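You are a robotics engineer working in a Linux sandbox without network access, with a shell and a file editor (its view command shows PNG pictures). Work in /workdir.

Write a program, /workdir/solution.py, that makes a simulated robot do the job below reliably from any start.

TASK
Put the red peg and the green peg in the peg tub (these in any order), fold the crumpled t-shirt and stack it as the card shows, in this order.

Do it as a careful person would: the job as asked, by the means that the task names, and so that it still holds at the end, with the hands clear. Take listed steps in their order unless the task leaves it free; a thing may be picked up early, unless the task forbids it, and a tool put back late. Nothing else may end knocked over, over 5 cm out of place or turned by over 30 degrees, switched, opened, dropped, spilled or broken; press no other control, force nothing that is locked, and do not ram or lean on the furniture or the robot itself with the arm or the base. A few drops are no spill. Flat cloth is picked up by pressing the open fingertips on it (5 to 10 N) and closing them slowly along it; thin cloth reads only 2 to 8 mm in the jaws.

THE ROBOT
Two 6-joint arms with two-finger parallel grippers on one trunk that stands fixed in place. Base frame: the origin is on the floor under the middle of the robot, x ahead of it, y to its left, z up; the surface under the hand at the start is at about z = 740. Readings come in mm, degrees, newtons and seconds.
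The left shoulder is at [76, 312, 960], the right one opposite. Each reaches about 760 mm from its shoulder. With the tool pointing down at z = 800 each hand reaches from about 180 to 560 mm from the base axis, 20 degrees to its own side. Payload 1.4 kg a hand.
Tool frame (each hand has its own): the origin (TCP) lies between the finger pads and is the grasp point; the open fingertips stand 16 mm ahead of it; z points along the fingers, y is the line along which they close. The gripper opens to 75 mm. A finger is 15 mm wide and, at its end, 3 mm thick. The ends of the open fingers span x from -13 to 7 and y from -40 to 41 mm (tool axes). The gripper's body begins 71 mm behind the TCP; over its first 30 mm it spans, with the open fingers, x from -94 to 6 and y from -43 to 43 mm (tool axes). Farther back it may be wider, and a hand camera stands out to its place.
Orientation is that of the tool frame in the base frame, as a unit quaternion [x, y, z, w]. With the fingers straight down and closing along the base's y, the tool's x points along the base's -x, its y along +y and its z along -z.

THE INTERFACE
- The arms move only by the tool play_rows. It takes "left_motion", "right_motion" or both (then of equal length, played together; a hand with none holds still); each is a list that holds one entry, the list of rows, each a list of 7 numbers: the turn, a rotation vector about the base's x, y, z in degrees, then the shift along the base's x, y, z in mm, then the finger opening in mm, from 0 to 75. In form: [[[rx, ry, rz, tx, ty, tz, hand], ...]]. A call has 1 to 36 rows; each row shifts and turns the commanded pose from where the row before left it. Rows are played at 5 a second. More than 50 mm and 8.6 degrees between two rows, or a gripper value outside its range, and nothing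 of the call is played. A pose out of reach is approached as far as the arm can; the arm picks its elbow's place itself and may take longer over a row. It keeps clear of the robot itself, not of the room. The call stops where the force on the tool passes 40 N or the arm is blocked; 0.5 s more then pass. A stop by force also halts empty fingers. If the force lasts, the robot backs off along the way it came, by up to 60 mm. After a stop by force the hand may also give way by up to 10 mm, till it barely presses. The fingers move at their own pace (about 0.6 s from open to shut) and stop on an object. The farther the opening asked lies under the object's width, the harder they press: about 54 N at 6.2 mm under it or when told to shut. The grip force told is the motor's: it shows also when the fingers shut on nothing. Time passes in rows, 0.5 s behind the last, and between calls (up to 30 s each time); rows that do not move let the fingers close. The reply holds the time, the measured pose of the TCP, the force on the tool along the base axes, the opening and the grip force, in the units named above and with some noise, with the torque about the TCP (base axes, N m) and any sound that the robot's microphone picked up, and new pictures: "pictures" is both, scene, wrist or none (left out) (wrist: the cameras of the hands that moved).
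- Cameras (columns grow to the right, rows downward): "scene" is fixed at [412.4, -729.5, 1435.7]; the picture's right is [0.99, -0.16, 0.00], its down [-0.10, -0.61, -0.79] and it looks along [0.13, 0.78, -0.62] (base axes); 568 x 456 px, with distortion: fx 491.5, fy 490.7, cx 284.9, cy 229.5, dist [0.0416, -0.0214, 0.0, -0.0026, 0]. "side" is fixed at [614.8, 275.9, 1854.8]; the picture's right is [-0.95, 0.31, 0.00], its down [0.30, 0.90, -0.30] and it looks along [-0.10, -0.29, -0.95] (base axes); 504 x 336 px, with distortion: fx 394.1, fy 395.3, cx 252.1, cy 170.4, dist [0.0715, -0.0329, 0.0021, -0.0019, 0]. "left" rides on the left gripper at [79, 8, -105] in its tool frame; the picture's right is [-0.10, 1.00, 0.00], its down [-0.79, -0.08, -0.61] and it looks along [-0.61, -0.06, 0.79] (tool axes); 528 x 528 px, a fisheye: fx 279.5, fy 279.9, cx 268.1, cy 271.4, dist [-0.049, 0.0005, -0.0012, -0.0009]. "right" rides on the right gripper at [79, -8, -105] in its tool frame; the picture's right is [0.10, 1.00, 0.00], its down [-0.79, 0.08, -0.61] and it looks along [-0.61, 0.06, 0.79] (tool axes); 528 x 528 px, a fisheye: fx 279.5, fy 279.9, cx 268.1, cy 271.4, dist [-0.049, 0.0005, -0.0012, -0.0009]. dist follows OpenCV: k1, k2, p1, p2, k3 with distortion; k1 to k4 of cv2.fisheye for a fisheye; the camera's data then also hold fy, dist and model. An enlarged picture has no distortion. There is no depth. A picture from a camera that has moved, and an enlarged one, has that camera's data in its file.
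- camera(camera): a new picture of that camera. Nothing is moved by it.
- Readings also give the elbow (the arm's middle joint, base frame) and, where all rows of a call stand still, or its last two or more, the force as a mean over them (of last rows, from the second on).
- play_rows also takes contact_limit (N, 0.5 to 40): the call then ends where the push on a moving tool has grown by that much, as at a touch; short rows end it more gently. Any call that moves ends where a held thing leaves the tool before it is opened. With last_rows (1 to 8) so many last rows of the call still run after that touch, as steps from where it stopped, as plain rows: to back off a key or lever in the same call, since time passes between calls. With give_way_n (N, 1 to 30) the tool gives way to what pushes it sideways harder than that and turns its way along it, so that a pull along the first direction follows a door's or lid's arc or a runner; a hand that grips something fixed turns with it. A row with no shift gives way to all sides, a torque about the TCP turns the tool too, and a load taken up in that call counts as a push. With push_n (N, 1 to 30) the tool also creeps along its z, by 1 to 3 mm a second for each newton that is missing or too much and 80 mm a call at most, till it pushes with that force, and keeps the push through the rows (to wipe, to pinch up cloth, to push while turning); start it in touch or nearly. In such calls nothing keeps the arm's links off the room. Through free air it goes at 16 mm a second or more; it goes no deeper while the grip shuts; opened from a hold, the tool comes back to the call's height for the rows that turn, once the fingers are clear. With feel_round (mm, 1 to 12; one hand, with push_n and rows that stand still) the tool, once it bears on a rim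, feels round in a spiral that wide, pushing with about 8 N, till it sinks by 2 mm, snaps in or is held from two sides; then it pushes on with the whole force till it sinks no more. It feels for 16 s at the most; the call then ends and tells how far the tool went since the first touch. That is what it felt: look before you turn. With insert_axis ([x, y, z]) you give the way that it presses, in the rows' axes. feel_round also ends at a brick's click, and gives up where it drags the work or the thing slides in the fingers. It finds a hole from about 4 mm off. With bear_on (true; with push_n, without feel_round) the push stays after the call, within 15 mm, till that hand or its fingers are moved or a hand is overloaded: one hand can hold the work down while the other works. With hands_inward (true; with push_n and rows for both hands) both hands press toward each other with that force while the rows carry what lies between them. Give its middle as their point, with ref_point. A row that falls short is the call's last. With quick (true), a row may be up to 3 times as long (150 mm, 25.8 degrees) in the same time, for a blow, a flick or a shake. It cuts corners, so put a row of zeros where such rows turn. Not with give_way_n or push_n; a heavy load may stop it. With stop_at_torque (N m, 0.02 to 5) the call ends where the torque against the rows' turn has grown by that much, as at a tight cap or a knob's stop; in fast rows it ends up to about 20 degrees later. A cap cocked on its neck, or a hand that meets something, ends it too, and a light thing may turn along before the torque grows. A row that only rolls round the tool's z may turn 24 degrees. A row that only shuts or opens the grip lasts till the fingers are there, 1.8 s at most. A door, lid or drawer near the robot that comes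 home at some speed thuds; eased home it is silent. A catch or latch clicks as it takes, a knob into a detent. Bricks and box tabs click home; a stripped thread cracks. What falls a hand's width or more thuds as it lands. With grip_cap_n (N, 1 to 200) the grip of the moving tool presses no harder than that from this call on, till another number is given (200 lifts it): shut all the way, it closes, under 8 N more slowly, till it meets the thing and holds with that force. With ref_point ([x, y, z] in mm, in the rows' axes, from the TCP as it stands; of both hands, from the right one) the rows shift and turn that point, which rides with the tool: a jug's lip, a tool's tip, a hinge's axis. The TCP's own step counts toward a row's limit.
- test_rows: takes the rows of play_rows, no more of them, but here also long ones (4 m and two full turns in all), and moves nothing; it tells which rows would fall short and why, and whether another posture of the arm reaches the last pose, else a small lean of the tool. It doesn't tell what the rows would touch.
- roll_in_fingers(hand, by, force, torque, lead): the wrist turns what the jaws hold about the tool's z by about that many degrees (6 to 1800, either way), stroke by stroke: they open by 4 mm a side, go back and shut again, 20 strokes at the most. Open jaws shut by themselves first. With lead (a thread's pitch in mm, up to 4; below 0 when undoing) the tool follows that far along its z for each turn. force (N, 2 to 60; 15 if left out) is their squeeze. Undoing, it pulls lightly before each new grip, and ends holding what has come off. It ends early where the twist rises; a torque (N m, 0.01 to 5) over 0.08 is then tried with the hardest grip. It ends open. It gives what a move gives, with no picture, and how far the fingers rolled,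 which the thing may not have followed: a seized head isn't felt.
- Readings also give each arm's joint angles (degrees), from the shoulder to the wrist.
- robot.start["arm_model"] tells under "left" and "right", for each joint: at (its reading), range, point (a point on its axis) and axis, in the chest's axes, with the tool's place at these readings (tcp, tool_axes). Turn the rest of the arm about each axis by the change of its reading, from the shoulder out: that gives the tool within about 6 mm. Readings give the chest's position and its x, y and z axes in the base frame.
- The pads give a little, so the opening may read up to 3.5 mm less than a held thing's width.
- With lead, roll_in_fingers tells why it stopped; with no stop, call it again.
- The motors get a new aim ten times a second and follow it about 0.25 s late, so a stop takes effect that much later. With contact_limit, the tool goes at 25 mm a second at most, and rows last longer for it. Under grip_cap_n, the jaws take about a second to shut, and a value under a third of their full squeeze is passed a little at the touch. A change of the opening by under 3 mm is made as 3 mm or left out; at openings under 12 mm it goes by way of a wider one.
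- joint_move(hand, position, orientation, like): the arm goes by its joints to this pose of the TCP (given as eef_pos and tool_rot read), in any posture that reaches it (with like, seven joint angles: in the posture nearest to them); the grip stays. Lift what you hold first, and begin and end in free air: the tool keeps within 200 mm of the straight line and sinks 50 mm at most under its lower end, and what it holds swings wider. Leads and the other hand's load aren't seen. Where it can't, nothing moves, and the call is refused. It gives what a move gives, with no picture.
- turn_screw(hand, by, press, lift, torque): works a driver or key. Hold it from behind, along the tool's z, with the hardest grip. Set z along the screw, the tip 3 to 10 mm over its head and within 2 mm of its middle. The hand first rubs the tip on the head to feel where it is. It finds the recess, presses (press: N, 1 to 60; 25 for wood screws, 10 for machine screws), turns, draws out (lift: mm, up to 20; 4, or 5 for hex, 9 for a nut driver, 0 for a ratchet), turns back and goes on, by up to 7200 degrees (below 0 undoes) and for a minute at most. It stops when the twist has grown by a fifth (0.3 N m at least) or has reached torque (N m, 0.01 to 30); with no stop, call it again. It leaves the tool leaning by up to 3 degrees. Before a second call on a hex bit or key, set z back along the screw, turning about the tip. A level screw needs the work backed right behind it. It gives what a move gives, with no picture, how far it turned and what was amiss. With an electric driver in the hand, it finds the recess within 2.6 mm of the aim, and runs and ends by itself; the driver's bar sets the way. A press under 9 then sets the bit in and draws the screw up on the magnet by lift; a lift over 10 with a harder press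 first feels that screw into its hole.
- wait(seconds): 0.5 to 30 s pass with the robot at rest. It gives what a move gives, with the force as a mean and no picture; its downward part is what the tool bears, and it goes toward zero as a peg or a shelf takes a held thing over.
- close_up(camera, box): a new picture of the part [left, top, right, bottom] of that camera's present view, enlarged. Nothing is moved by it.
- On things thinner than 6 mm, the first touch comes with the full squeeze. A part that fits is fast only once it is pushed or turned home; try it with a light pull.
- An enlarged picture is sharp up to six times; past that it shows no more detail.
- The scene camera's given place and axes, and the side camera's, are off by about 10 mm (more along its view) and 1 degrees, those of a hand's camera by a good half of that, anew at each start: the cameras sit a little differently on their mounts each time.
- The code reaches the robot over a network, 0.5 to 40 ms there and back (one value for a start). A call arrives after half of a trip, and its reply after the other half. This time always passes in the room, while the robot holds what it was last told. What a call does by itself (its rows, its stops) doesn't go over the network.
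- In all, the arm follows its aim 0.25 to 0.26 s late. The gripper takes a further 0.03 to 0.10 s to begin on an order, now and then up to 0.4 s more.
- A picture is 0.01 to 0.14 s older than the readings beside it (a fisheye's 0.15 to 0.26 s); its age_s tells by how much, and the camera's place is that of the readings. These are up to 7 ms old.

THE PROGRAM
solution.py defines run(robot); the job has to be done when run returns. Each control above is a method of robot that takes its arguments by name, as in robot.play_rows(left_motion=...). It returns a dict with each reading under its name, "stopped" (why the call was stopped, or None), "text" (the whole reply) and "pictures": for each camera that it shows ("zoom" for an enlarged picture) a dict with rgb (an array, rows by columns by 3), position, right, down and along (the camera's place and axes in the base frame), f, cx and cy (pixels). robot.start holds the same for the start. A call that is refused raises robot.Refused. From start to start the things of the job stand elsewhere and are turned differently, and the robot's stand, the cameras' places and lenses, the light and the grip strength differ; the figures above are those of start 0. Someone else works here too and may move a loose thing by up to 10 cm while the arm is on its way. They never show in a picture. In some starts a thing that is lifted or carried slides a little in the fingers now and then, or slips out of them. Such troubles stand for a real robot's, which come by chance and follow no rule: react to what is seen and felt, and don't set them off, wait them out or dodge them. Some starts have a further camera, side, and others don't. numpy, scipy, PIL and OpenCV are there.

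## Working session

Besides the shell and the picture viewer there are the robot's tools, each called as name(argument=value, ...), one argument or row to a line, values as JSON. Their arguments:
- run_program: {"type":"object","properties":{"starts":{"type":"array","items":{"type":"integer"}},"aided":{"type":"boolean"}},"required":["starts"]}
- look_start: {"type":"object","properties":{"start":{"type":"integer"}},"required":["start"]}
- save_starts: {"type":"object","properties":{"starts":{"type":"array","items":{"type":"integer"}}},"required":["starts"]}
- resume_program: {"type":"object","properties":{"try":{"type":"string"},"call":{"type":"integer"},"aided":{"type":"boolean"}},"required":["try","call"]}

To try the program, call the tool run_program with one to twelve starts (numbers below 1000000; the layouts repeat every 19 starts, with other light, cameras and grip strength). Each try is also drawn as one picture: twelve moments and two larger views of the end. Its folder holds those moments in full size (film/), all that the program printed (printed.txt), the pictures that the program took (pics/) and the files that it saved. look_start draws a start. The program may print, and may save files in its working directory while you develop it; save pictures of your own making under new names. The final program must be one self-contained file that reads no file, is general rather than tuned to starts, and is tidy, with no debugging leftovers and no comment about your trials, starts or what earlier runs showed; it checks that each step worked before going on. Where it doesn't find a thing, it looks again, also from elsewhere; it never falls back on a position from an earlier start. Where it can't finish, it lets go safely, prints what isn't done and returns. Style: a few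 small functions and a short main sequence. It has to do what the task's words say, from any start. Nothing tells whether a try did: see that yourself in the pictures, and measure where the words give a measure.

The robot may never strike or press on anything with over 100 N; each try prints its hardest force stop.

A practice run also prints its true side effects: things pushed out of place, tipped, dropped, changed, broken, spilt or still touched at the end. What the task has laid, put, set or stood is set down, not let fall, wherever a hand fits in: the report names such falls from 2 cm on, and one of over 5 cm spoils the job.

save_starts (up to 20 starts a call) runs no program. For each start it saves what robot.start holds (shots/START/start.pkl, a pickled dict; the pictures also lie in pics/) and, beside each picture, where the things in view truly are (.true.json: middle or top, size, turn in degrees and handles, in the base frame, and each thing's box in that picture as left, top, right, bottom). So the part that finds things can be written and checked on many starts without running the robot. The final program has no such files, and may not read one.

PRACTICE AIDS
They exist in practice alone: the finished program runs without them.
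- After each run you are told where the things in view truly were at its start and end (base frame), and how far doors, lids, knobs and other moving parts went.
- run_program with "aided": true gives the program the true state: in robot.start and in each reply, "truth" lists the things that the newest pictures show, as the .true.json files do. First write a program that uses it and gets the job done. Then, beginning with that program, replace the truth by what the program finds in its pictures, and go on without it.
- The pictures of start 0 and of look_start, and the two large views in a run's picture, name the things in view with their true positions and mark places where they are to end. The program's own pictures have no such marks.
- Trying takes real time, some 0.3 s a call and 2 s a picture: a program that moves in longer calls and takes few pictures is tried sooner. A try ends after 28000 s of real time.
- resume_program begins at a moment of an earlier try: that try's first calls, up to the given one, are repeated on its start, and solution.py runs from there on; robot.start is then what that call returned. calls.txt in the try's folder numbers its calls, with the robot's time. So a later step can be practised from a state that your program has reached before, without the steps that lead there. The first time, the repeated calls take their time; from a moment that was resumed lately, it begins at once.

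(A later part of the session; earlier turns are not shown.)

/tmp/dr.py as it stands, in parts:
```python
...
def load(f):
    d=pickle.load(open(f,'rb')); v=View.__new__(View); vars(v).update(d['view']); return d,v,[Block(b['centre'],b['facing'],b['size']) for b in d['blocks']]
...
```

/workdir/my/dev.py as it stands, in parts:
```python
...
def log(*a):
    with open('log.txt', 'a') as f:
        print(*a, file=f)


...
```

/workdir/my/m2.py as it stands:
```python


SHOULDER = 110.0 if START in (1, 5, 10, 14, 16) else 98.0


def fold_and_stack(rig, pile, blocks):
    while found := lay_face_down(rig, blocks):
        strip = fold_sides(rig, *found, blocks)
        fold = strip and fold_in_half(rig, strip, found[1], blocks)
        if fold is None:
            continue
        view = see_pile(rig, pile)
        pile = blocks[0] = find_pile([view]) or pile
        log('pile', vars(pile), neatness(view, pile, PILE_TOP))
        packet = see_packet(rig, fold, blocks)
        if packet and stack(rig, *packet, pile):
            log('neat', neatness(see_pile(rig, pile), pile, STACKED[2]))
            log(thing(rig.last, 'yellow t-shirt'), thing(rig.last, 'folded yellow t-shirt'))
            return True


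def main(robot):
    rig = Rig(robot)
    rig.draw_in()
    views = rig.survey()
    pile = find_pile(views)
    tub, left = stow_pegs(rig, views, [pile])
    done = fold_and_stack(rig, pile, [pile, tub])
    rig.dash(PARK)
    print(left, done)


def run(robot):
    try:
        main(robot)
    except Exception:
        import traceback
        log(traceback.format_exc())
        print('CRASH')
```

View /workdir/my/a.png

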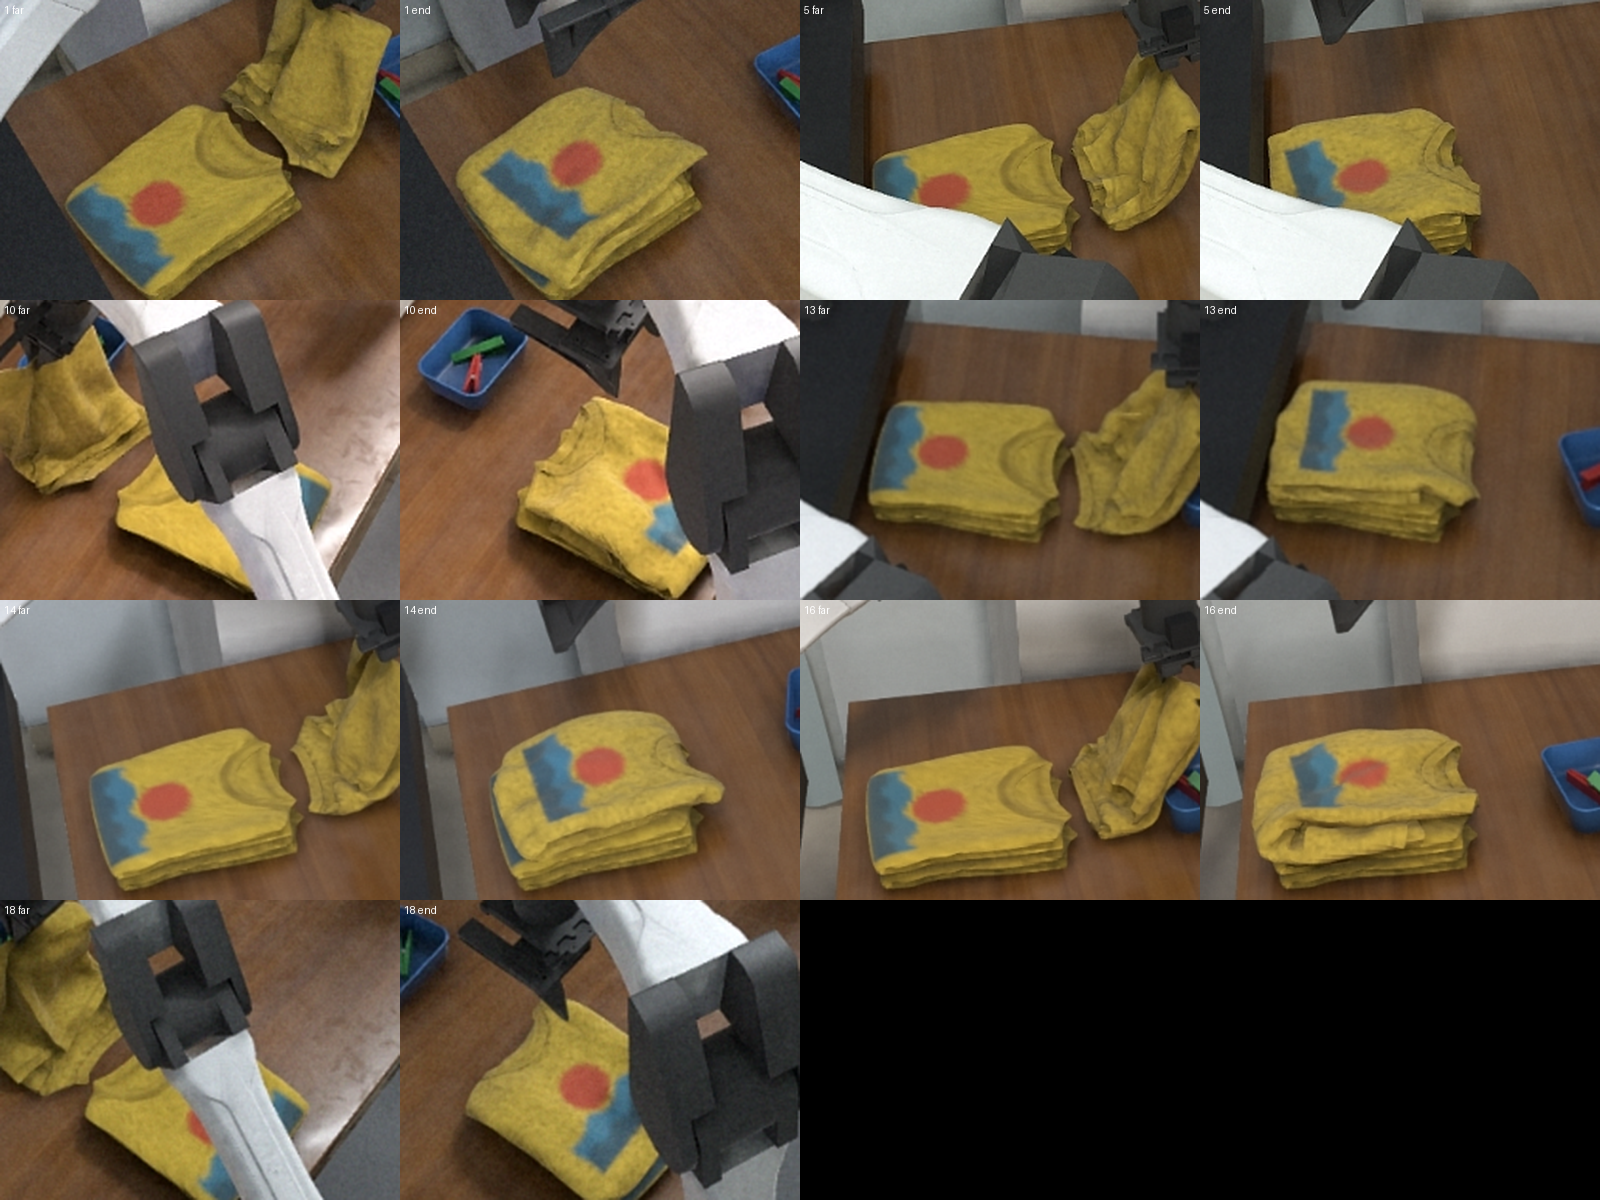

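```bash
cd /workdir; ls runs/036_start1/ | head -20; ls my/old; for r in 036 037; do f=$(ls runs/${r}_start*/solution.py 2>/dev/null | head -1); echo $f; [ -n "$f" ] && sed -n '/^# -* spreading/,/^# -* folding/p' $f | sed -n '/^def stretch/,$p;/^LAY\|^TURN\|^DRAG\|^SLACK/p'; done; grep -A12 "^half" runs/051_start16/log.txt | cut -c1-200;  grep -B12 "^half" runs/051_start16/log.txt | cut -c1-200
```

```text
calls.txt
film
film.png
k01_look.pkl
k02_look.pkl
k03_look.pkl
k04_look.pkl
k05_look.pkl
k06_look.pkl
k07_look.pkl
k08_look.pkl
k09_look.pkl
k10_look.pkl
k11_look.pkl
k12_look.pkl
k13_end.pkl
k14_end.pkl
log.txt
pics
printed.txt
coll_033.py
dev.py
fold_028.py
fold_032.py
fold_033.py
fold_035.py
fold_036.py
fold_037.py
fold_045.py
kin.py
lib.py
m2_035.py
pegs_033.py
rig.py
see.py
shirt_032.py
shirt_033.py
shirt_035.py
shirt_037.py
spread_028.py
spread_031.py
spread_032.py
spread_033.py
spread_035.py
spread_036.py
spread_037.py
runs/036_start0/solution.py
DRAG, SLACK = (0, 25)[START % 2], (0, 12)[START // 2 % 2]  # dev
LAY = ((335, 385), (320 + DRAG, 335 + DRAG / 3), (235 + DRAG, 248), (125 + DRAG, 138), (0, 14))
def stretch(rig, height, left_y):
    """Lifts the shirt by both hands to a height and draws them apart till it is taut; gives the gap between them, or None."""
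    gap = length(rig.aim['left'][:2] - rig.aim['right'][:2]) - 20
    rig.go({hand: moved(rig.aim[hand], z=70) for hand in BASE})
    while carry(rig, [(420, height)], gap, left_y):
        lag = gap - (rig.tip('left') - rig.tip('right'))[1]
        log('stretch', round(gap), round(lag), np.round(rig.last['left_force']), np.round(rig.last['right_force']))  # dev
        if lag > 9 or gap > 480:
            return gap - 2.5 * max(lag - 6, 0)
        gap += 25


def spread_out(rig, ends, blocks):
    """Hangs the shirt from two places and lays it down toward the robot; tells whether the hands got hold of it."""
    if not take_edges(rig, ends, blocks, 36, 46):
        return False
    gap = stretch(rig, 440, -160)
    laid = gap and carry(rig, ((595, 440), (570, 360), (410, 180), (258, 20)), gap, -160)
    rig.let_go(BASE, 44, None if laid else 60)
    return True


def string_out(rig, shirt, tips, side, blocks):
    """Hangs the shirt from the first of the tips in reach and trails it over the table, so that this tip ends up at one side and the corner farthest from it at the other."""
    if any(take_edges(rig, {'right': shirt.edge(tip)}, blocks, 42, 60) for tip in tips[:4]):
        path = [pose((340, y), height, bearing('right', (340, y))) for y, height in TRAILS[side]]
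        laid = rig.go({'right': [moved(rig.aim['right'], z=140), *path]})
        rig.let_go(['right'], 50, None if laid else 60)


def turn_over(rig, shirt, flat, hem, near_x, blocks):
    """Hangs the shirt from its hem and its far shoulder, so that the side beyond them falls in, and lays it down the other way up with that fold at near_x; tells whether the hands got hold of it."""
    shoulder = flat.place((HALF_WIDTH, shirt.sides(flat, [HALF_WIDTH], 0)[0, 1]))
    if not take_edges(rig, {'left': hem, 'right': (shoulder, -flat.axes[1])}, blocks, 26, 36):
        return False
    left_y = min(-110, free_y(blocks, 480) - 60)
    gap = stretch(rig, 400, left_y)
    log('turn', hem, shoulder, gap and round(gap), SLACK, DRAG, near_x)  # dev
    laid = gap and carry(rig, [(near_x + ahead, height) for ahead, height in LAY], gap - SLACK, left_y, 200)
    rig.let_go(BASE, 32, None if laid else 60)
    return True


def near_side_folded(shirt, flat):
    """Whether the shirt lies face down with its near side turned in along a straight line at the right place."""
    near = shirt.sides(flat, range(40, 400, 40))[:, 0]
    log('near', shirt.sides(flat, range(20, 420, 40)).T.astype(int).tolist(), shirt.sides(flat, range(-90, 150, 20), 0).T.astype(int).tolist())  # dev
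    return not shirt.shows_print and np.all(abs(near + HALF_WIDTH) < 32)


def lay_face_down(rig, blocks):
    """Spreads the shirt by its ends and turns it over till it lies face down with its near side in; gives it and where it lies, or None."""
    trailing = None
    for count in range(LIMIT[0]):
        LIMIT[0] -= 1  # dev
        shirt = see_shirt(rig, blocks, 'look')
        shape, misfit, flat = shirt.recognise()
        ends = {hand: shirt.edge(shirt.tips(way(90 * side))[0]) for hand, side in SIDES.items()}
        if shape == 'flat' and near_side_folded(shirt, flat):
            return shirt, flat
        if shape == 'flat':
            hem = flat.place((HALF_WIDTH - 6, shirt.sides(flat, [HALF_WIDTH - 6], 0)[0, 0]))
            done = turn_over(rig, shirt, flat, (hem, flat.axes[1]), 265 if shirt.shows_print else 245, blocks)
        elif shape == 'diagonal':
            done = turn_over(rig, shirt, flat, ends['left'], 238, blocks)
        else:
            done = trailing and length(ends['left'][0] - ends['right'][0]) > 420 and spread_out(rig, ends, blocks)
        if done:
            trailing = None
            continue
        tips, side = shirt.tips(way(90 * SIDES[trailing] if trailing else -50 - 7 * (count % 3))), 'right'
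        if shape in ('yokeless', 'mirrored'):
            hem = 1 if shape == 'yokeless' else -1
            tips, side = [shirt.corner(flat.place((158 * hem, 0)), (hem, -1) @ flat.axes), *tips], 'left'
        elif not trailing and shirt.area < 60000:
            tips, side = shirt.tips(way(-90)), 'left'
        string_out(rig, shirt, tips, side, blocks)
        trailing = other(side)


# ---------------------------------------------------------------- folding
runs/037_start0/solution.py
LAY = ((597, 385), (592, 339), (509, 248), (399, 138), (262, 14))
TURN_IN = ((12, -4, 22), (45, -10, 36), (82, -14, 22), (100, -15, 4))
def stretch(rig, height, left_y):
    """Lifts the shirt by both hands to a height and draws them apart till it is taut; gives the gap between them, or None."""
    gap = length(rig.aim['left'][:2] - rig.aim['right'][:2]) - 20
    rig.go({hand: moved(rig.aim[hand], z=70) for hand in BASE})
    while carry(rig, [(420, height)], gap, left_y):
        lag = gap - (rig.tip('left') - rig.tip('right'))[1]
        log('stretch', round(gap), round(lag), np.round(rig.last['left_force']), np.round(rig.last['right_force']))  # dev
        if lag > 9 or gap > 480:
            return gap - 2.5 * max(lag - 6, 0)
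        gap += 25


def spread_out(rig, ends, blocks):
    """Hangs the shirt from two places and lays it down toward the robot; tells whether the hands got hold of it."""
    if not take_edges(rig, ends, blocks, 36, 46):
        return False
    gap = stretch(rig, 440, -160)
    laid = gap and carry(rig, ((595, 440), (570, 360), (410, 180), (258, 20)), gap, -160)
    rig.let_go(BASE, 44, None if laid else 60)
    return True


def string_out(rig, shirt, tips, side, blocks):
    """Hangs the shirt from the first of the tips in reach and trails it over the table, so that this tip ends up at one side and the corner farthest from it at the other."""
    if any(take_edges(rig, {'right': shirt.edge(tip)}, blocks, 42, 60) for tip in tips[:4]):
        path = [pose((340, y), height, bearing('right', (340, y))) for y, height in TRAILS[side]]
        laid = rig.go({'right': [moved(rig.aim['right'], z=140), *path]})
        rig.let_go(['right'], 50, None if laid else 60)


def turn_over(rig, shirt, flat, hem, blocks):
    """Hangs the shirt from a hem corner and the shoulder of the same side, so that this side falls in, and lays it down the other way up; tells whether the hands got hold of it."""
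    shoulder = flat.place((HALF_WIDTH + 18, shirt.sides(flat, [HALF_WIDTH + 18], 0)[0, 1]))
    if not take_edges(rig, {'left': hem, 'right': (shoulder, -flat.axes[1])}, blocks, 26, 36):
        return False
    left_y = min(-110, free_y(blocks, 480) - 60)
    gap = stretch(rig, 400, left_y)
    log('turn', hem, shoulder, gap and round(gap), IN_HOLD)  # dev
    laid = gap and carry(rig, LAY, gap - 12, left_y, 200) and (not IN_HOLD or rig.go({'left': [moved(rig.aim['left'], *step) for step in TURN_IN]}, 140))
    rig.let_go(BASE, 32, None if laid else 60)
    return True


def ready_to_fold(shirt, flat):
    """Whether the shirt lies smooth and face down, with its near shoulder turned in at the right place."""
    near, far = shirt.sides(flat, range(300, 400, 20))[:, 0], shirt.sides(flat, range(30, 220, 30))[:, 1]
    log('near', shirt.sides(flat, range(20, 420, 40)).T.astype(int).tolist(), shirt.sides(flat, range(-90, 150, 20), 0).T.astype(int).tolist())  # dev
    return not shirt.shows_print and np.all(abs(near + HALF_WIDTH) < 28) and np.all(abs(far - 160) < 16)


def lay_face_down(rig, blocks):
    """Spreads the shirt by its ends till it lies face down with its near side in; gives it and where it lies, or None."""
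    trailing = None
    for count in range(LIMIT[0]):
        LIMIT[0] -= 1  # dev
        shirt = see_shirt(rig, blocks, 'look')
        shape, misfit, flat = shirt.recognise()
        ends = {hand: shirt.edge(shirt.tips(way(90 * side))[0]) for hand, side in SIDES.items()}
        if shape == 'flat' and ready_to_fold(shirt, flat):
            return shirt, flat
        if (turn_over(rig, shirt, flat, ends['left'], blocks) if shape == 'diagonal' else
                trailing and length(ends['left'][0] - ends['right'][0]) > 420 and spread_out(rig, ends, blocks)):
            trailing = None
            continue
        tips, side = shirt.tips(way(90 * SIDES[trailing] if trailing else -50 - 7 * (count % 3))), 'right'
        if shape in ('flat', 'yokeless', 'mirrored'):
            hem = 1 if shirt.shows_print and shape != 'mirrored' else -1
            tips, side = [shirt.hem_corner(flat, hem), *tips], 'left'
        elif not trailing and shirt.area < 60000:
            tips, side = shirt.tips(way(-90)), 'left'
        string_out(rig, shirt, tips, side, blocks)
        trailing = other(side)


# ---------------------------------------------------------------- folding
half {'left': array([-89.5,   8.4]), 'right': array([70.9,  2.1])} [ 13.5 163.8] [ 374.5 -322.   -99.9] [385.2 -92.7 -96.5] 0.096 7 180
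  [216.2|1337] l [ 288 -218  763] e[0 1 1 0 0 0] F[-5 11  2] w1.0 f55 r [ 449 -242  764] e[2 2 2 0 0 0] F[ 0 -1  0] w1.4 f55
  [217.8|1362] l [ 290 -219  814] e[ 2  0 -3  0  0  0] F[-1  1 -1] w33.8 f0 r [ 446 -244  815] e[-1  0 -2  0  0  0] F[ 2  0 -1] w34.3 f0
  [219.5|1365] l [239 297 962] e[4 2 2 0 0 0] F[ 1 -1 -1] w74.9 f0
  [220.8|1367] l [ 336  378 1016] e[ 1 -2  2  0  0  0] F[-5 -1 -5] w74.9 f0 r [ 284 -447  957] e[ 4  3 -3  0  0  0] F[-1  3 -2] w74.9 f0
locate 54 [-0.6  0.1 -0.5  1.   1.7  1.9] 0.5
locate 30 [-0.7 -0.  -0.5  0.2 -0.1  0.8] 0.33
## 9 pile t=221.8 open 0.29 top 790.0 [[332, -242, 764], [430, -206, 758], [316, -199, 752], [397, -184, 746], [385, -293, 742]]
over [[-84.0, 113.0], [-643.0, -408.0]] sun [-29.6   3.5] 1748 waves [(array([-82.1,   1.4]), 4584, 90)]
pile {'centre': array([332.6, 380.3]), 'facing': np.float64(3.0809065331878225), 'size': array([212., 178.,  34.,   0.]), 'axes': array([[ 1. ,  0.1],
       [-0.1,  1. ]])} (np.float64(548.4900207818722), np.float64(3.5368616643013713))
  [223.7|1374] r [ 402 -111 1016] e[3 1 1 0 0 0] F[-8 -4 -6] w74.9 f0 l [235 295 958] e[ 0  0 -2  0  0  0] F[3 2 3] w74.9 f0
locate 71 [-0.7  0.3  0.1 -2.3  2.3  0.9] 0.22
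strip [[-103, -102, -102, -102, -98, -97, -97, -95, -92, -89], [79, 80, 82, 84, 85, 84, 85, 87, 89, 87]] left -102 7
strip [[-103, -102, -102, -102, -98, -97, -97, -95, -92, -89], [79, 80, 82, 84, 85, 84, 85, 87, 89, 87]]
straight 9.0 7.0
  [204.7|1166] l [309   3 870] e[2 0 0 0 0 0] F[-2  4  0] w35.5 f0 r [ 522 -126  890] e[0 0 0 0 0 0] F[10  3  2] w36.0 f0
  [205.7|1168] l [316 -96 822] e[-1  1  2  0  0  0] F[-4  8  0] w35.5 f0 r [ 481 -127  814] e[-1 -2 -6  0  1  0] F[2 1 1] w36.0 f0
pinch {'left': array([ 317.3,  -97.2,  740. , -115. ,   12. ,    0. ,   36. ]), 'right': array([ 481.7, -125.7,  740. ,  -68. ,   -6. ,    0. ,   36. ])}
  [207.0|1179] l [318 -99 748] e[ 0 -2  6  0  0  0] F[-4  5  3] w35.5 f0 r [ 482 -125  746] e[0 1 4 0 0 0] F[0 0 3] w36.0 f0
  [208.7|1215] l [ 322 -103  748] e[ 4 -6 10 -1 -1  0] F[0 1 3] w1.0 f55 r [ 481 -125  746] e[-1  1 10  0  0  0] F[-3 -2  4] w1.4 f55
  [211.3|1259] l [335  61 908] e[-1  0 -2  0  0  0] F[ 2 -1 -3] w1.0 f55 r [493  37 905] e[-1 -2 -5 -1  1  0] F[ 0 -1 -1] w1.4 f55
locate 33 [-0.8  0.5 -0.1  0.6  4.1  0.6] 0.51
locate 30 [-0.8  0.5 -0.1 -0.4  2.9  1. ] 0.34
## 8 drawn t=212.3 open 0.44 top 916.0 [[369, 67, 894], [451, 59, 884], [319, -188, 761], [397, -178, 750], [381, -288, 742]]
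half {'left': array([-89.5,   8.4]), 'right': array([70.9,  2.1])} [ 13.5 163.8] [ 374.5 -322.   -99.9] [385.2 -92.7 -96.5] 0.096 7 180
```

```bash
cd /workdir; H=3 G="(150,-720),(650,-60)" python3 my/show.py 3 7 runs/051_start2/k0[5-9]_look.pkl runs/051_start2/k1[0-3]_look.pkl runs/051_start7/k1*_look.pkl runs/051_start15/k1[2-6]_look.pkl runs/051_start17/k0[89]_look.pkl runs/051_start17/k1[0-3]_look.pkl runs/051_start6/k0[1-6]_look.pkl runs/051_start6/k1[4-9]_look.pkl runs/050_start14/k0[2-9]_look.pkl
```

```text
(no output)
```

View /workdir/my/a.png

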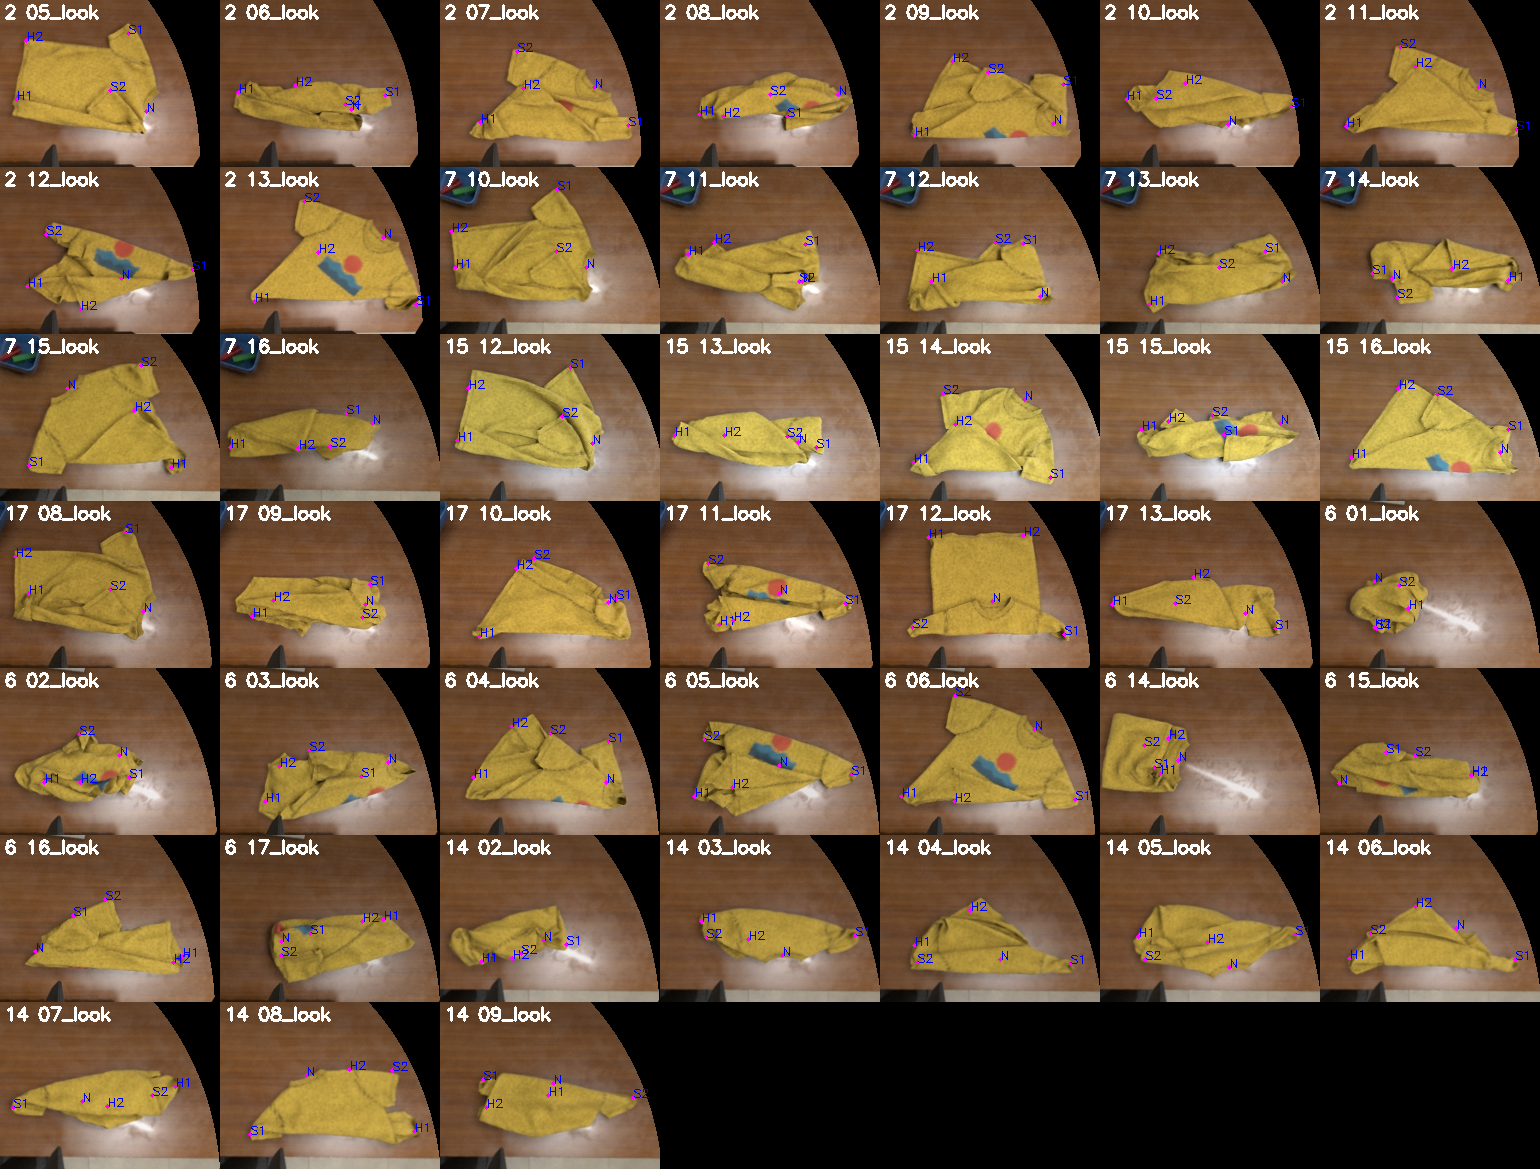

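```bash
cd /workdir; python3 - <<'E'
import glob,re
for run in ('036','037','051'):
    for d in sorted(glob.glob(f'runs/{run}_start*'),key=lambda d:int(d.split('start')[1])):
        L=[l.strip() for l in open(d+'/log.txt') if l.startswith(('fit','turn'))]
        for i,l in enumerate(L):
            if l.startswith('turn') and L[i-1].startswith('fit diagonal') and i+1<len(L):
                a=L[i-1].split(']')[1].split(); b=L[i+1]
                print(run,d.split('start')[1],'print',a[1],'area',a[2][:-2],'|',l.split(']')[-1],'|',b[4:9],b.split(']')[-1])
E
```

```text
036 0 print True area 85596 |  386 0 0 238 | flat   0.024 False 113808.0
036 1 print True area 96068 |  379 0 25 238 | flat   0.015 False 121592.0
036 2 print True area 102588 |  395 12 0 238 | flat   0.016 False 113828.0
036 3 print False area 93188 |  410 12 25 238 | flat   0.017 True 117656.0
036 6 print True area 100276 |  394 12 0 238 | flat   0.010 False 121020.0
036 7 print True area 94400 |  387 12 25 238 | flat   0.020 False 120180.0
036 8 print False area 104120 |  397 0 0 238 | flat   0.018 True 117108.0
036 11 print False area 92268 |  401 12 25 238 | flat   0.026 False 112108.0
036 12 print False area 105908 |  394 0 0 238 | flat   0.029 True 111524.0
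036 15 print False area 106236 |  419 12 25 238 | flat   0.011 True 124556.0
036 17 print False area 104812 |  410 0 25 238 | flat   0.006 False 118056.0
037 0 print True area 89940 |  338 False | flat   0.102 False 106680.0
037 1 print True area 104124 |  371 True | flat   0.018 False 112564.0
037 2 print True area 88100 |  378 False | flat   0.073 False 112188.0
037 3 print True area 104784 |  346 True | flat   0.012 False 116016.0
037 4 print True area 102340 |  390 True | flat   0.021 False 110260.0
037 6 print True area 89252 |  391 False | flat   0.029 False 125264.0
037 7 print False area 93132 |  390 True | flat   0.037 False 110404.0
037 8 print True area 104780 |  405 True | flat   0.012 False 116304.0
037 11 print True area 99032 |  371 False | flat   0.012 False 121616.0
037 12 print True area 94396 |  374 True | flat   0.014 False 112036.0
037 15 print False area 88652 |  385 True | flat   0.057 False 103352.0
037 17 print True area 95256 |  400 False | flat   0.019 False 125000.0
051 1 print True area 104672 |  375 | flat   0.012 False 113208.0
051 2 print True area 90952 |  388 | flat   0.036 False 103080.0
051 2 print True area 97840 |  376 | flat   0.042 False 102168.0
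051 5 print True area 100688 |  402 | flat   0.030 False 116732.0
051 6 print True area 108876 |  382 | flat   0.017 False 112684.0
051 7 print True area 90860 |  399 | flat   0.038 False 114056.0
051 7 print False area 88272 |  397 | flat   0.039 False 100344.0
051 10 print True area 96344 |  356 | flat   0.013 False 115744.0
051 13 print True area 105404 |  389 | flat   0.022 False 109248.0
051 14 print True area 107216 |  398 | flat   0.008 False 118464.0
051 15 print False area 95448 |  408 | flat   0.020 False 102128.0
051 15 print False area 95540 |  412 | flat   0.038 False 101164.0
051 16 print True area 88664 |  387 | flat   0.019 False 118788.0
051 17 print True area 85448 |  314 | flat   0.036 False 104664.0
051 17 print False area 91884 |  373 | flat   0.033 False 98488.0
051 18 print True area 105304 |  389 | flat   0.013 False 116028.0
```

```bash
cd /workdir; for s in 1 5 10 13 14 16 18; do echo $s $(grep -E "^## ([0-9]+ pile|laid|far)" runs/051_start$s/log.txt | sed -E 's/.*top ([0-9]+).*/\1/'); done; ls shots/9/pics; python3 - <<'E'
import json,glob
for f in glob.glob('/workdir/shots/9/pics/*scene.true.json'):
    t=json.load(open(f))
    for x in (t if isinstance(t,list) else t.get('things',t)): print({k:v for k,v in x.items() if k in('name','centre','top','yaw','size','foot_top_z','tilt')})
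from PIL import Image
ims=[Image.open(f) for f in sorted(glob.glob('/workdir/shots/9/pics/*.png'))]
o=Image.new('RGB',(sum(i.width for i in ims),max(i.height for i in ims))); x=0
for i in ims: o.paste(i,(x,0)); x+=i.width
o.save('/workdir/my/a.png')
E
ls -d runs/*_start9
```

```text
1 788 903 842 828 813
5 785 900 831 822 815
10 791 907 844 833 821
13 786 908 833 825 814
14 782 913 828 820 815
16 790 915 840 846 828
18 794 905 824 822 816
000_left.json
000_left.png
000_left.true.json
000_right.json
000_right.png
000_right.true.json
000_scene.json
000_scene.png
000_scene.true.json
000_side.json
000_side.png
000_side.true.json
{'name': 'red peg', 'centre': [158.0, 562.0, 747.0], 'size': [72.0, 21.0, 15.0], 'yaw': 39.0, 'tilt': 0, 'foot_top_z': [740.0, 755.0]}
{'name': 'peg tub', 'top': [297.0, 492.0, 744.0], 'size': [112.0, 82.0], 'yaw': -45.0}
{'name': 'green peg', 'centre': [348.0, 335.0, 747.0], 'size': [72.0, 21.0, 15.0], 'yaw': 124.0, 'tilt': 0, 'foot_top_z': [740.0, 755.0]}
{'name': 'yellow t-shirt', 'centre': [342.0, 133.0, 768.0]}
{'name': 'folded yellow t-shirt', 'centre': [127.0, 297.0, 771.0], 'size': [189.0, 229.0, 21.0], 'yaw': -46.0, 'tilt': 0, 'foot_top_z': [761.0, 782.0]}
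{'name': 'folded yellow t-shirt', 'centre': [141.0, 297.0, 750.0], 'size': [189.0, 229.0, 21.0], 'yaw': -49.0, 'tilt': 0, 'foot_top_z': [738.0, 762.0]}
{'name': 'peg tub', 'centre': [297.0, 492.0, 762.0], 'size': [130.0, 100.0, 45.0], 'yaw': -45.0, 'tilt': 0, 'foot_top_z': [740.0, 785.0]}
{'name': 'folding card', 'centre': [625.0, 385.0, 873.0], 'size': [420.0, 193.0, 265.0], 'yaw': -57.0, 'tilt': 0, 'foot_top_z': [740.0, 1005.0]}
runs/015_start9
runs/027_start9
```

View /workdir/my/a.png

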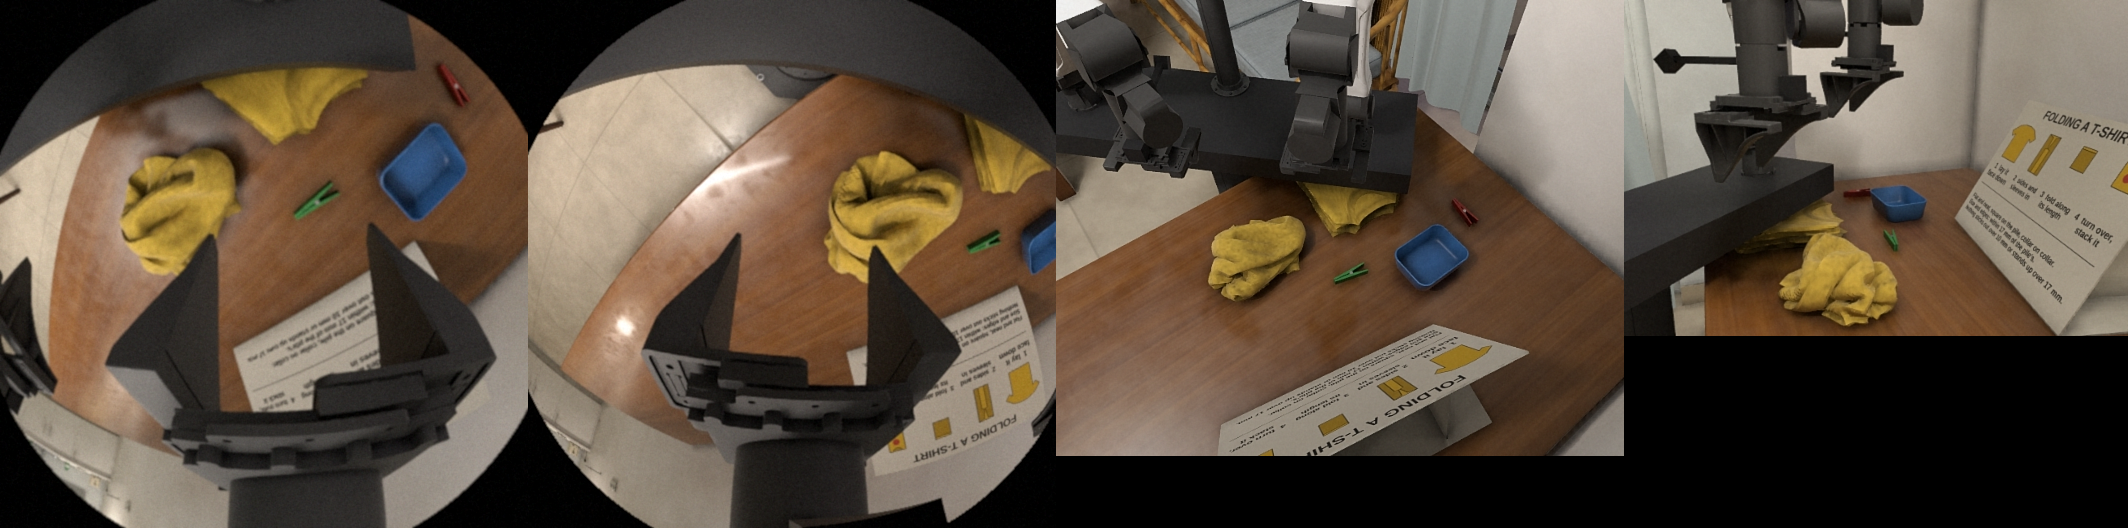

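```bash
cd /workdir; cp my/fold.py my/old/fold_051.py; cp my/spread.py my/old/spread_051.py; cp my/m2.py my/old/m2_051.py; cat my/kin.py my/see.py; cat my/build.sh
```

```text
import itertools

import cv2
import numpy as np
from scipy import ndimage, optimize, stats
from scipy.spatial.transform import Rotation as Rot

TABLE = 740.0
BASE = {'left': np.array([60.0, 300.0, 960.0]), 'right': np.array([60.0, -300.0, 960.0])}
UP = np.array([0.0, 0.0, 1.0])
OPEN = 75.0
EASY_STRETCH = 502.0
TIP = np.array([0.0, 0.0, 16.0])
HAND_CORNERS = np.array([[79, 0, -121], [-94, 43, -100], [-94, -43, -100], [6, 43, -100], [6, -43, -100]])
HAND_SKIN = np.array([[x, side * y, z] for xs, y, z in (((-13, 7), 26, 0), ((-41, 7), 33, -30), ((-69, 7), 40, -60), ((-94, 6), 43, -87), ((97,), 25, -115))
                      for x in xs for side in (-1, 1)])


# ---------------------------------------------------------------- geometry of the arms

def unit(v):
    return v / np.maximum(np.linalg.norm(v, axis=-1, keepdims=True), 1e-9)


def length(v):
    return np.linalg.norm(v, axis=-1)


def heading(v):
    return np.degrees(np.arctan2(v[1], v[0]))


def way(angle):
    return np.array([np.cos(np.radians(angle)), np.sin(np.radians(angle))])


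def wrap(angle):
    return (angle + 180) % 360 - 180


def at(xy, height):
    return np.array([xy[0], xy[1], TABLE + height])


def turn(vector):
    """The matrix of a rotation vector in degrees."""
    return cv2.Rodrigues(np.radians(vector))[0]


def tool(yaw, tilt=0.0, lean=0.0):
    """Tool axes: fingers down, tipped by tilt toward the heading yaw, closing across that heading."""
    return turn(yaw * UP) @ turn([0, -tilt, 0]) @ turn([lean, 0, 0]) @ np.diag([-1.0, 1.0, -1.0])


def bearing(hand, pos):
    return heading(np.asarray(pos)[:2] - BASE[hand][:2])


def posture(hand, tip, rot):
    """The arm's angles for a pose of the fingertips (swing, shoulder, bend, pitch, lean, roll) and its stretch."""
    x, z = rot[:, 0], rot[:, 2]
    wrist = tip - 182.3 * z - 44.0 * x - BASE[hand]
    swing = np.arctan2(wrist[1], wrist[0])
    out, side = np.array([np.cos(swing), np.sin(swing), 0]), np.array([-np.sin(swing), np.cos(swing), 0])
    pitch = np.arctan2(z @ out, -z[2])
    ahead = np.cos(pitch) * out + np.sin(pitch) * UP
    far, high = wrist @ out - 20 - 74 * np.sin(pitch), wrist[2] + 74 * np.cos(pitch)
    span = np.hypot(far, high)
    bend = np.arccos(max(-1, min(1, (span ** 2 - 264 ** 2 - 252.2 ** 2) / (2 * 264 * 252.2))))
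    shoulder = np.arctan2(far, high) - np.arctan2(252.2 * np.sin(bend), 264 + 252.2 * np.cos(bend))
    return *np.degrees([swing, shoulder, bend, pitch, np.arcsin(z @ side), np.arctan2(-rot[:, 1] @ ahead, -x @ ahead)]), span


def slack(hand, tip, rot, stretch=514):
    """How far a pose of the fingertips lies inside the arm's limits (degrees; 2 mm count as one)."""
    swing, shoulder, bend, pitch, lean, roll, span = posture(hand, tip, rot)
    parts = tip + HAND_CORNERS @ rot.T
    return min(110 - abs(swing), shoulder + 60, 115 - shoulder, 143 - bend, 87 - abs(166.2 - pitch - shoulder - bend),
               75 - abs(lean), 116 - abs(roll), (stretch - span) / 2, np.max([parts[:, 0] - 176, abs(parts[:, 1]) - 450, parts[:, 2] - 925], 0).min() / 2)


def within_reach(hand, tip, rot):
    """The tool axes, rolled back and pitched no more than the arm needs to bring the fingertips to tip."""
    axis = np.r_[way(bearing(hand, tip) - 90), 0]

    def pitched(pitch):
        axes = turn(pitch * axis) @ rot
        roll = posture(hand, tip, axes)[5]
        return axes @ turn((roll - np.clip(roll, -112, 112)) * UP)

    room = lambda pitch: min(2, slack(hand, tip, pitched(pitch), EASY_STRETCH))
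    if room(0) >= 2:
        return pitched(0)
    best = max(sorted(range(-60, 131, 10), key=abs), key=room)
    for step in np.sign(best) * np.array([5, 2.5, 1.2, 0.6]):
        best -= step * (room(best - step) >= 2)
    return pitched(best)


def bent(hand, pos, rot, errors):
    """The true pose of the tool, from the pose read and its errors (turn and shift, in the arm's own plane)."""
    plane = turn(bearing(hand, pos) * UP)
    return pos + plane @ errors[3:6], turn(plane @ errors[:3]) @ rot


def crowding(tip, rot, blocks):
    """How deep the hand would stand in the things on the table."""
    parts = tip + HAND_SKIN @ rot.T
    return sum(np.minimum(8 - block.distance(parts[:, :2]), TABLE + block.size[2] + 8 - parts[:, 2]).max().clip(0) for block in blocks)


def stance(hand, tip, along, strict, blocks=(), steepest=40, leans=(0, -8, 8, -16, 16), tilt=0):
    """The cost and the turn (yaw, tilt, lean) of the easiest way to bring the fingertips to tip, closing across the heading along."""
    ahead, best = bearing(hand, tip), (np.inf, None)
    turns = itertools.product(ahead + np.arange(-110, 111, 10), range(-20, steepest + 1, 5), leans)
    for cost, *turned in sorted((strict * wrap(2 * (y - along)) ** 2 / 240 + abs(y - ahead) / 20 + abs(t - tilt) / 2 + abs(l), y, t, l) for y, t, l in turns):
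        if cost < min(best[0], 110) and slack(hand, tip - 8 * UP, tool(*turned)) >= 3:
            best = min(best, (cost + 2 * crowding(tip, tool(*turned), blocks), turned))
    return best


# ---------------------------------------------------------------- cameras

class View:
    """A picture and the pose of its camera."""

    def __init__(self, picture, hidden=None):
        self.rgb, self.place = picture['rgb'], np.array(picture['position'], float)
        self.axes = np.array([picture[k] for k in ('right', 'down', 'along')], float)
        self.focal = np.array([picture['f'], picture.get('fy', picture['f'])])
        self.centre = np.array([picture['cx'], picture['cy']])
        self.dist = np.array(picture.get('dist', np.zeros(4)))
        self.fisheye = picture.get('model') == 'fisheye'
        self.hidden = np.zeros(self.rgb.shape[:2], bool) if hidden is None else hidden

    def pixels(self, points):
        d = (points - self.place) @ self.axes.T
        r = np.hypot(d[..., 0], d[..., 1]) + 1e-9
        angle = np.arctan2(r, d[..., 2])
        t = angle if self.fisheye else np.tan(np.minimum(angle, 1.0))
        t = t * (1 + t * t * (self.dist[0] + t * t * self.dist[1]))
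        return np.where((angle < (1.04 if self.fisheye else 0.85))[..., None], d[..., :2] * (t / r)[..., None] * self.focal + self.centre, -99)

    def rays(self, pixels):
        """Directions of pixels in the camera's own axes."""
        p = (pixels - self.centre) / self.focal
        t = r = np.linalg.norm(p, axis=-1, keepdims=True)
        for _ in range(6):
            t = r / (1 + t * t * (self.dist[0] + t * t * self.dist[1]))
        angle = t if self.fisheye else np.arctan(t)
        return np.concatenate([unit(p) * np.sin(angle), np.cos(angle)], -1)

    def toward(self, xy):
        """The direction of a place on the table, in the camera's own axes."""
        return unit(at(xy, 0) - self.place) @ self.axes.T

    def above(self, grid, height=0.0):
        """The picture as seen from straight above, on a level plane, and where it shows that plane."""
        uv = self.pixels(grid.points(height)).astype(np.float32)
        return cv2.remap(self.rgb, uv, None, cv2.INTER_LINEAR), cv2.remap(np.uint8(~self.hidden), uv, None, cv2.INTER_NEAREST) > 0


class Grid:
    """Cells on the table: rows run along x, columns along y."""

    def __init__(self, low, high, cell):
        self.low, self.cell = np.array(low, float), cell
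        self.shape = tuple(np.ceil((np.array(high) - self.low) / cell).astype(int))

    def xy(self, cells):
        return self.low + np.asarray(cells) * self.cell

    def cells(self, xy):
        return (np.asarray(xy)[..., :2] - self.low) / self.cell

    def points(self, height=0.0):
        return np.dstack([self.xy(np.moveaxis(np.indices(self.shape), 0, -1)), np.full(self.shape, TABLE + height)])

    def fill(self, polygon):
        return cv2.fillPoly(np.zeros(self.shape, np.uint8), [np.int32(16 * self.cells(polygon)[:, ::-1])], 1, shift=4) > 0


def colours(rgb):
    """Masks of the colours that matter."""
    hue, sat, val = np.moveaxis(cv2.cvtColor(cv2.GaussianBlur(rgb, (0, 0), 0.7).astype(np.float32) / 255, cv2.COLOR_RGB2HSV), -1, 0)
    masks = {name: ((hue - low) % 360 < high - low) & (sat > pure) & (val > 0.1) for name, (low, high, pure) in HUES.items()}
    return {**masks, 'cloth': masks['yellow'] | masks['red'] | masks['teal'], 'grey': (sat < 0.3) | (val < 0.15), 'dark': (sat < 0.3) & (val < 0.4)}


def finger_mask(views):
    """The pixels of a hand's camera that show its own gripper: dark and colourless in every view."""
    rgb = np.array([cv2.GaussianBlur(v.rgb, (0, 0), 0.8) for v in views], float)
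    chroma = np.sort(rgb.max(-1) - rgb.min(-1), axis=0)[-2:].mean(0)
    parts, _ = ndimage.label(ndimage.binary_opening(chroma < 0.4 * np.median(chroma[120:220, 150:380])))
    return (parts > 0) & np.isin(parts, parts[344, 150:390])


def finger_tips(mask):
    """The pixels of the two fingertips."""
    tips = []
    for left in (150, 290):
        parts, _ = ndimage.label(mask[200:345, left:left + 100])
        part = np.argwhere(parts == np.bincount(parts[-1][parts[-1] > 0]).argmax())
        tips.append(part[part[:, 0] <= part[:, 0].min() + 2].mean(0)[::-1] + [left, 199])
    return np.array(tips)


def grain(view):
    """The table's grain as seen from above, and the places where a whole patch of it shows."""
    rgb, seen = view.above(MAP)
    near = length(MAP.points() - view.place) < 2.2 * (view.place[2] - TABLE)
    wood = np.float32(ndimage.minimum_filter(seen & near & (ndimage.uniform_filter(np.float32(colours(rgb)['wood']), 3) > 0.5), 7))
    grey = np.log(rgb[..., :2].sum(-1, dtype=np.float32) + 20)
    fine, broad = (cv2.GaussianBlur(grey * wood, (0, 0), s) / (cv2.GaussianBlur(wood, (0, 0), s) + 1e-6) for s in (0.9, 5))
    return (fine - broad) * wood, ndimage.uniform_filter(wood, 2 * PATCH + 1) > 0.85


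def shifts(one, other, reach, most):
    """Patches of grain that two views share: their cells in each, and how sure each direction is."""
    found, edge = [], PATCH + reach
    shared = np.argwhere((one[1] & other[1])[edge:-edge:18, edge:-edge:18]) * 18 + edge
    for r, c in shared[::1 + len(shared) // most]:
        patch = one[0][r - PATCH:r + PATCH + 1, c - PATCH:c + PATCH + 1]
        score = cv2.matchTemplate(other[0][r - edge:r + edge + 1, c - edge:c + edge + 1], patch, cv2.TM_CCOEFF_NORMED)
        i, j = np.unravel_index(score.argmax(), score.shape)
        if score[i, j] > 0.6 and 0 < i < 2 * reach and 0 < j < 2 * reach:
            s = score[i - 1:i + 2, j - 1:j + 2]
            twist = (s[0, 2] + s[2, 0] - s[0, 0] - s[2, 2]) / 4
            sharp = np.array([[2 * s[1, 1] - s[0, 1] - s[2, 1], twist], [twist, 2 * s[1, 1] - s[1, 0] - s[1, 2]]]) + 0.002 * np.eye(2)
            if np.linalg.det(sharp) > 0:
                step = np.linalg.solve(sharp, [s[2, 1] - s[0, 1], s[1, 2] - s[1, 0]]).clip(-2, 2) / 2
                found.append(((r, c), (r + i - reach + step[0], c + j - reach + step[1]), np.linalg.cholesky(sharp / np.trace(sharp))))
    return found


def mounted(hand, pose, picture, errors):
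    """The true place and axes of a hand's camera; errors: of the joints, then of the camera's mount."""
    pos, rot = bent(hand, *pose, errors)
    axes = np.array([picture[k] for k in ('right', 'down', 'along')]) @ pose[1]
    return (pos + rot @ (pose[1].T @ (picture['position'] - pose[0]) + errors[9:12]),
            axes @ (rot @ turn(errors[6:9])).T)


def soft(gaps, scale):
    """Residuals that grow ever more slowly beyond the scale, so that false matches do little harm."""
    size = length(gaps)[:, None] + 1e-9
    return (gaps / size * scale * np.sqrt(np.log1p((size / scale) ** 2))).ravel()


def calibrate(shots, hidden, tips):
    """The errors of both arms that make all shots (hand, pose, picture) agree on the table's grain, and the views."""
    hands = [shot[0] for shot in shots]
    views = [View(picture, hidden[hand]) for hand, _, picture in shots]
    spread = np.r_[ERROR_SPREAD, ERROR_SPREAD, np.tile(PLAY_SPREAD, len(shots))]

    def errors(x):
        return dict(zip(BASE, (x * spread)[:24].reshape(2, 12)))

    def cameras(x):
        play = np.pad((x * spread)[24:].reshape(-1, 6), ((0, 0), (0, 6)))
        return map(np.array, zip(*[mounted(*shot, errors(x)[shot[0]] + p) for shot, p in zip(shots, play)]))

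    def misses(x, which, rays, weights, scale):
        places, axes = cameras(x)
        d = np.einsum('npi,npij->npj', rays, axes[which])
        far = (TABLE - places[which][..., 2]) / d[..., 2]
        hits = (places[which] + d * far[..., None])[..., :2]
        out = [x, soft(np.einsum('ni,nij->nj', hits[:, 0] - hits[:, 1], weights) * (300 / far.mean(1))[:, None], scale)]
        for hand in BASE:
            k = hands.index(hand)
            place, seen = mounted(*shots[k], np.r_[np.zeros(6), errors(x)[hand][6:]])
            pos, rot = shots[k][1]
            out.append(500 * (unit(pos + FINGERTIPS @ rot.T - place) @ seen.T - views[k].rays(tips[hand])).ravel())
        return np.concatenate(out)

    x = np.zeros(len(spread))
    for reach, scales in ((22, (10, 3)), (10, (3,)), (5, (1.5,))):
        grains = [grain(view) for view in views]
        pairs = [((i, j), [views[i].toward(MAP.xy(a)), views[j].toward(MAP.xy(b))], weight)
                 for i in range(len(views)) for j in range(i) for a, b, weight in shifts(grains[i], grains[j], reach, 50)]
        for scale in scales:
            x = optimize.least_squares(misses, x, args=(*map(np.array, zip(*pairs)), scale), max_nfev=5).x
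        for view, place, axes in zip(views, *cameras(x)):
            view.place, view.axes = place, axes
        log('calib', len(pairs), round(np.median(np.abs(misses(x, *map(np.array, zip(*pairs)), 100)[len(x):])), 2))  # dev
    return errors(x), views


def chart(views):
    """The grain of the whole table, put together from several views."""
    grains = [grain(view) for view in views]
    weights = np.array([(fine != 0) / length(MAP.points() - view.place) ** 4 for view, (fine, _) in zip(views, grains)])
    whole = (weights * [fine for fine, _ in grains]).sum(0) / (weights.sum(0) + 1e-20)
    return np.float32(whole), ndimage.uniform_filter(np.float32(whole != 0), 2 * PATCH + 1) > 0.85


def locate(shot, hidden, errors, table):
    """The view of a shot, with the play of the joints taken out by matching it to the table's grain."""
    pose = lambda x: mounted(*shot, errors + np.r_[x * PLAY_SPREAD, np.zeros(6)])

    def misses(x, rays, places, weights, scale):
        place, axes = pose(x)
        d = rays @ axes
        return np.r_[x, soft(np.einsum('ni,nij->nj', (place + d * (TABLE - place[2]) / d[:, 2:])[:, :2] - places, weights), scale)]

    view, x = View(shot[2], hidden), np.zeros(6)
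    view.place, view.axes = pose(x)
    for reach, scales in ((24, (15, 5)), (7, (4, 1.5))):
        found = [(view.toward(MAP.xy(a)), MAP.xy(b), weight) for a, b, weight in shifts(grain(view), table, reach, 90)]
        for scale in scales if len(found) >= 8 else ():
            x = optimize.least_squares(misses, x, args=(*map(np.array, zip(*found)), scale), max_nfev=6).x
        view.place, view.axes = pose(x)
        log('locate', len(found), np.round(x * PLAY_SPREAD, 1), found and round(np.median(np.abs(misses(x, *map(np.array, zip(*found)), 100)[6:])), 2))  # dev
    return view


MAP = Grid((60, -800), (860, 700), 2.0)
PATCH = 16
FINGERTIPS = np.array([[3.0, -39.5, 16.0], [3.0, 39.5, 16.0]])
ERROR_SPREAD = np.array([2, 2, 2, 2, 2, 3, 0.6, 0.6, 0.6, 5, 5, 5])
PLAY_SPREAD = np.array([0.4, 0.5, 0.8, 2, 2, 2])
HUES = {'red': (-15, 15, 0.45), 'wood': (15, 35, 0.25), 'yellow': (35, 70, 0.42), 'green': (80, 165, 0.25), 'teal': (170, 206, 0.25), 'blue': (206, 240, 0.4)}
#!/bin/bash
cd /workdir; cat "$@" > solution.py; python3 -c "import ast;ast.parse(open('solution.py').read())"; date
```

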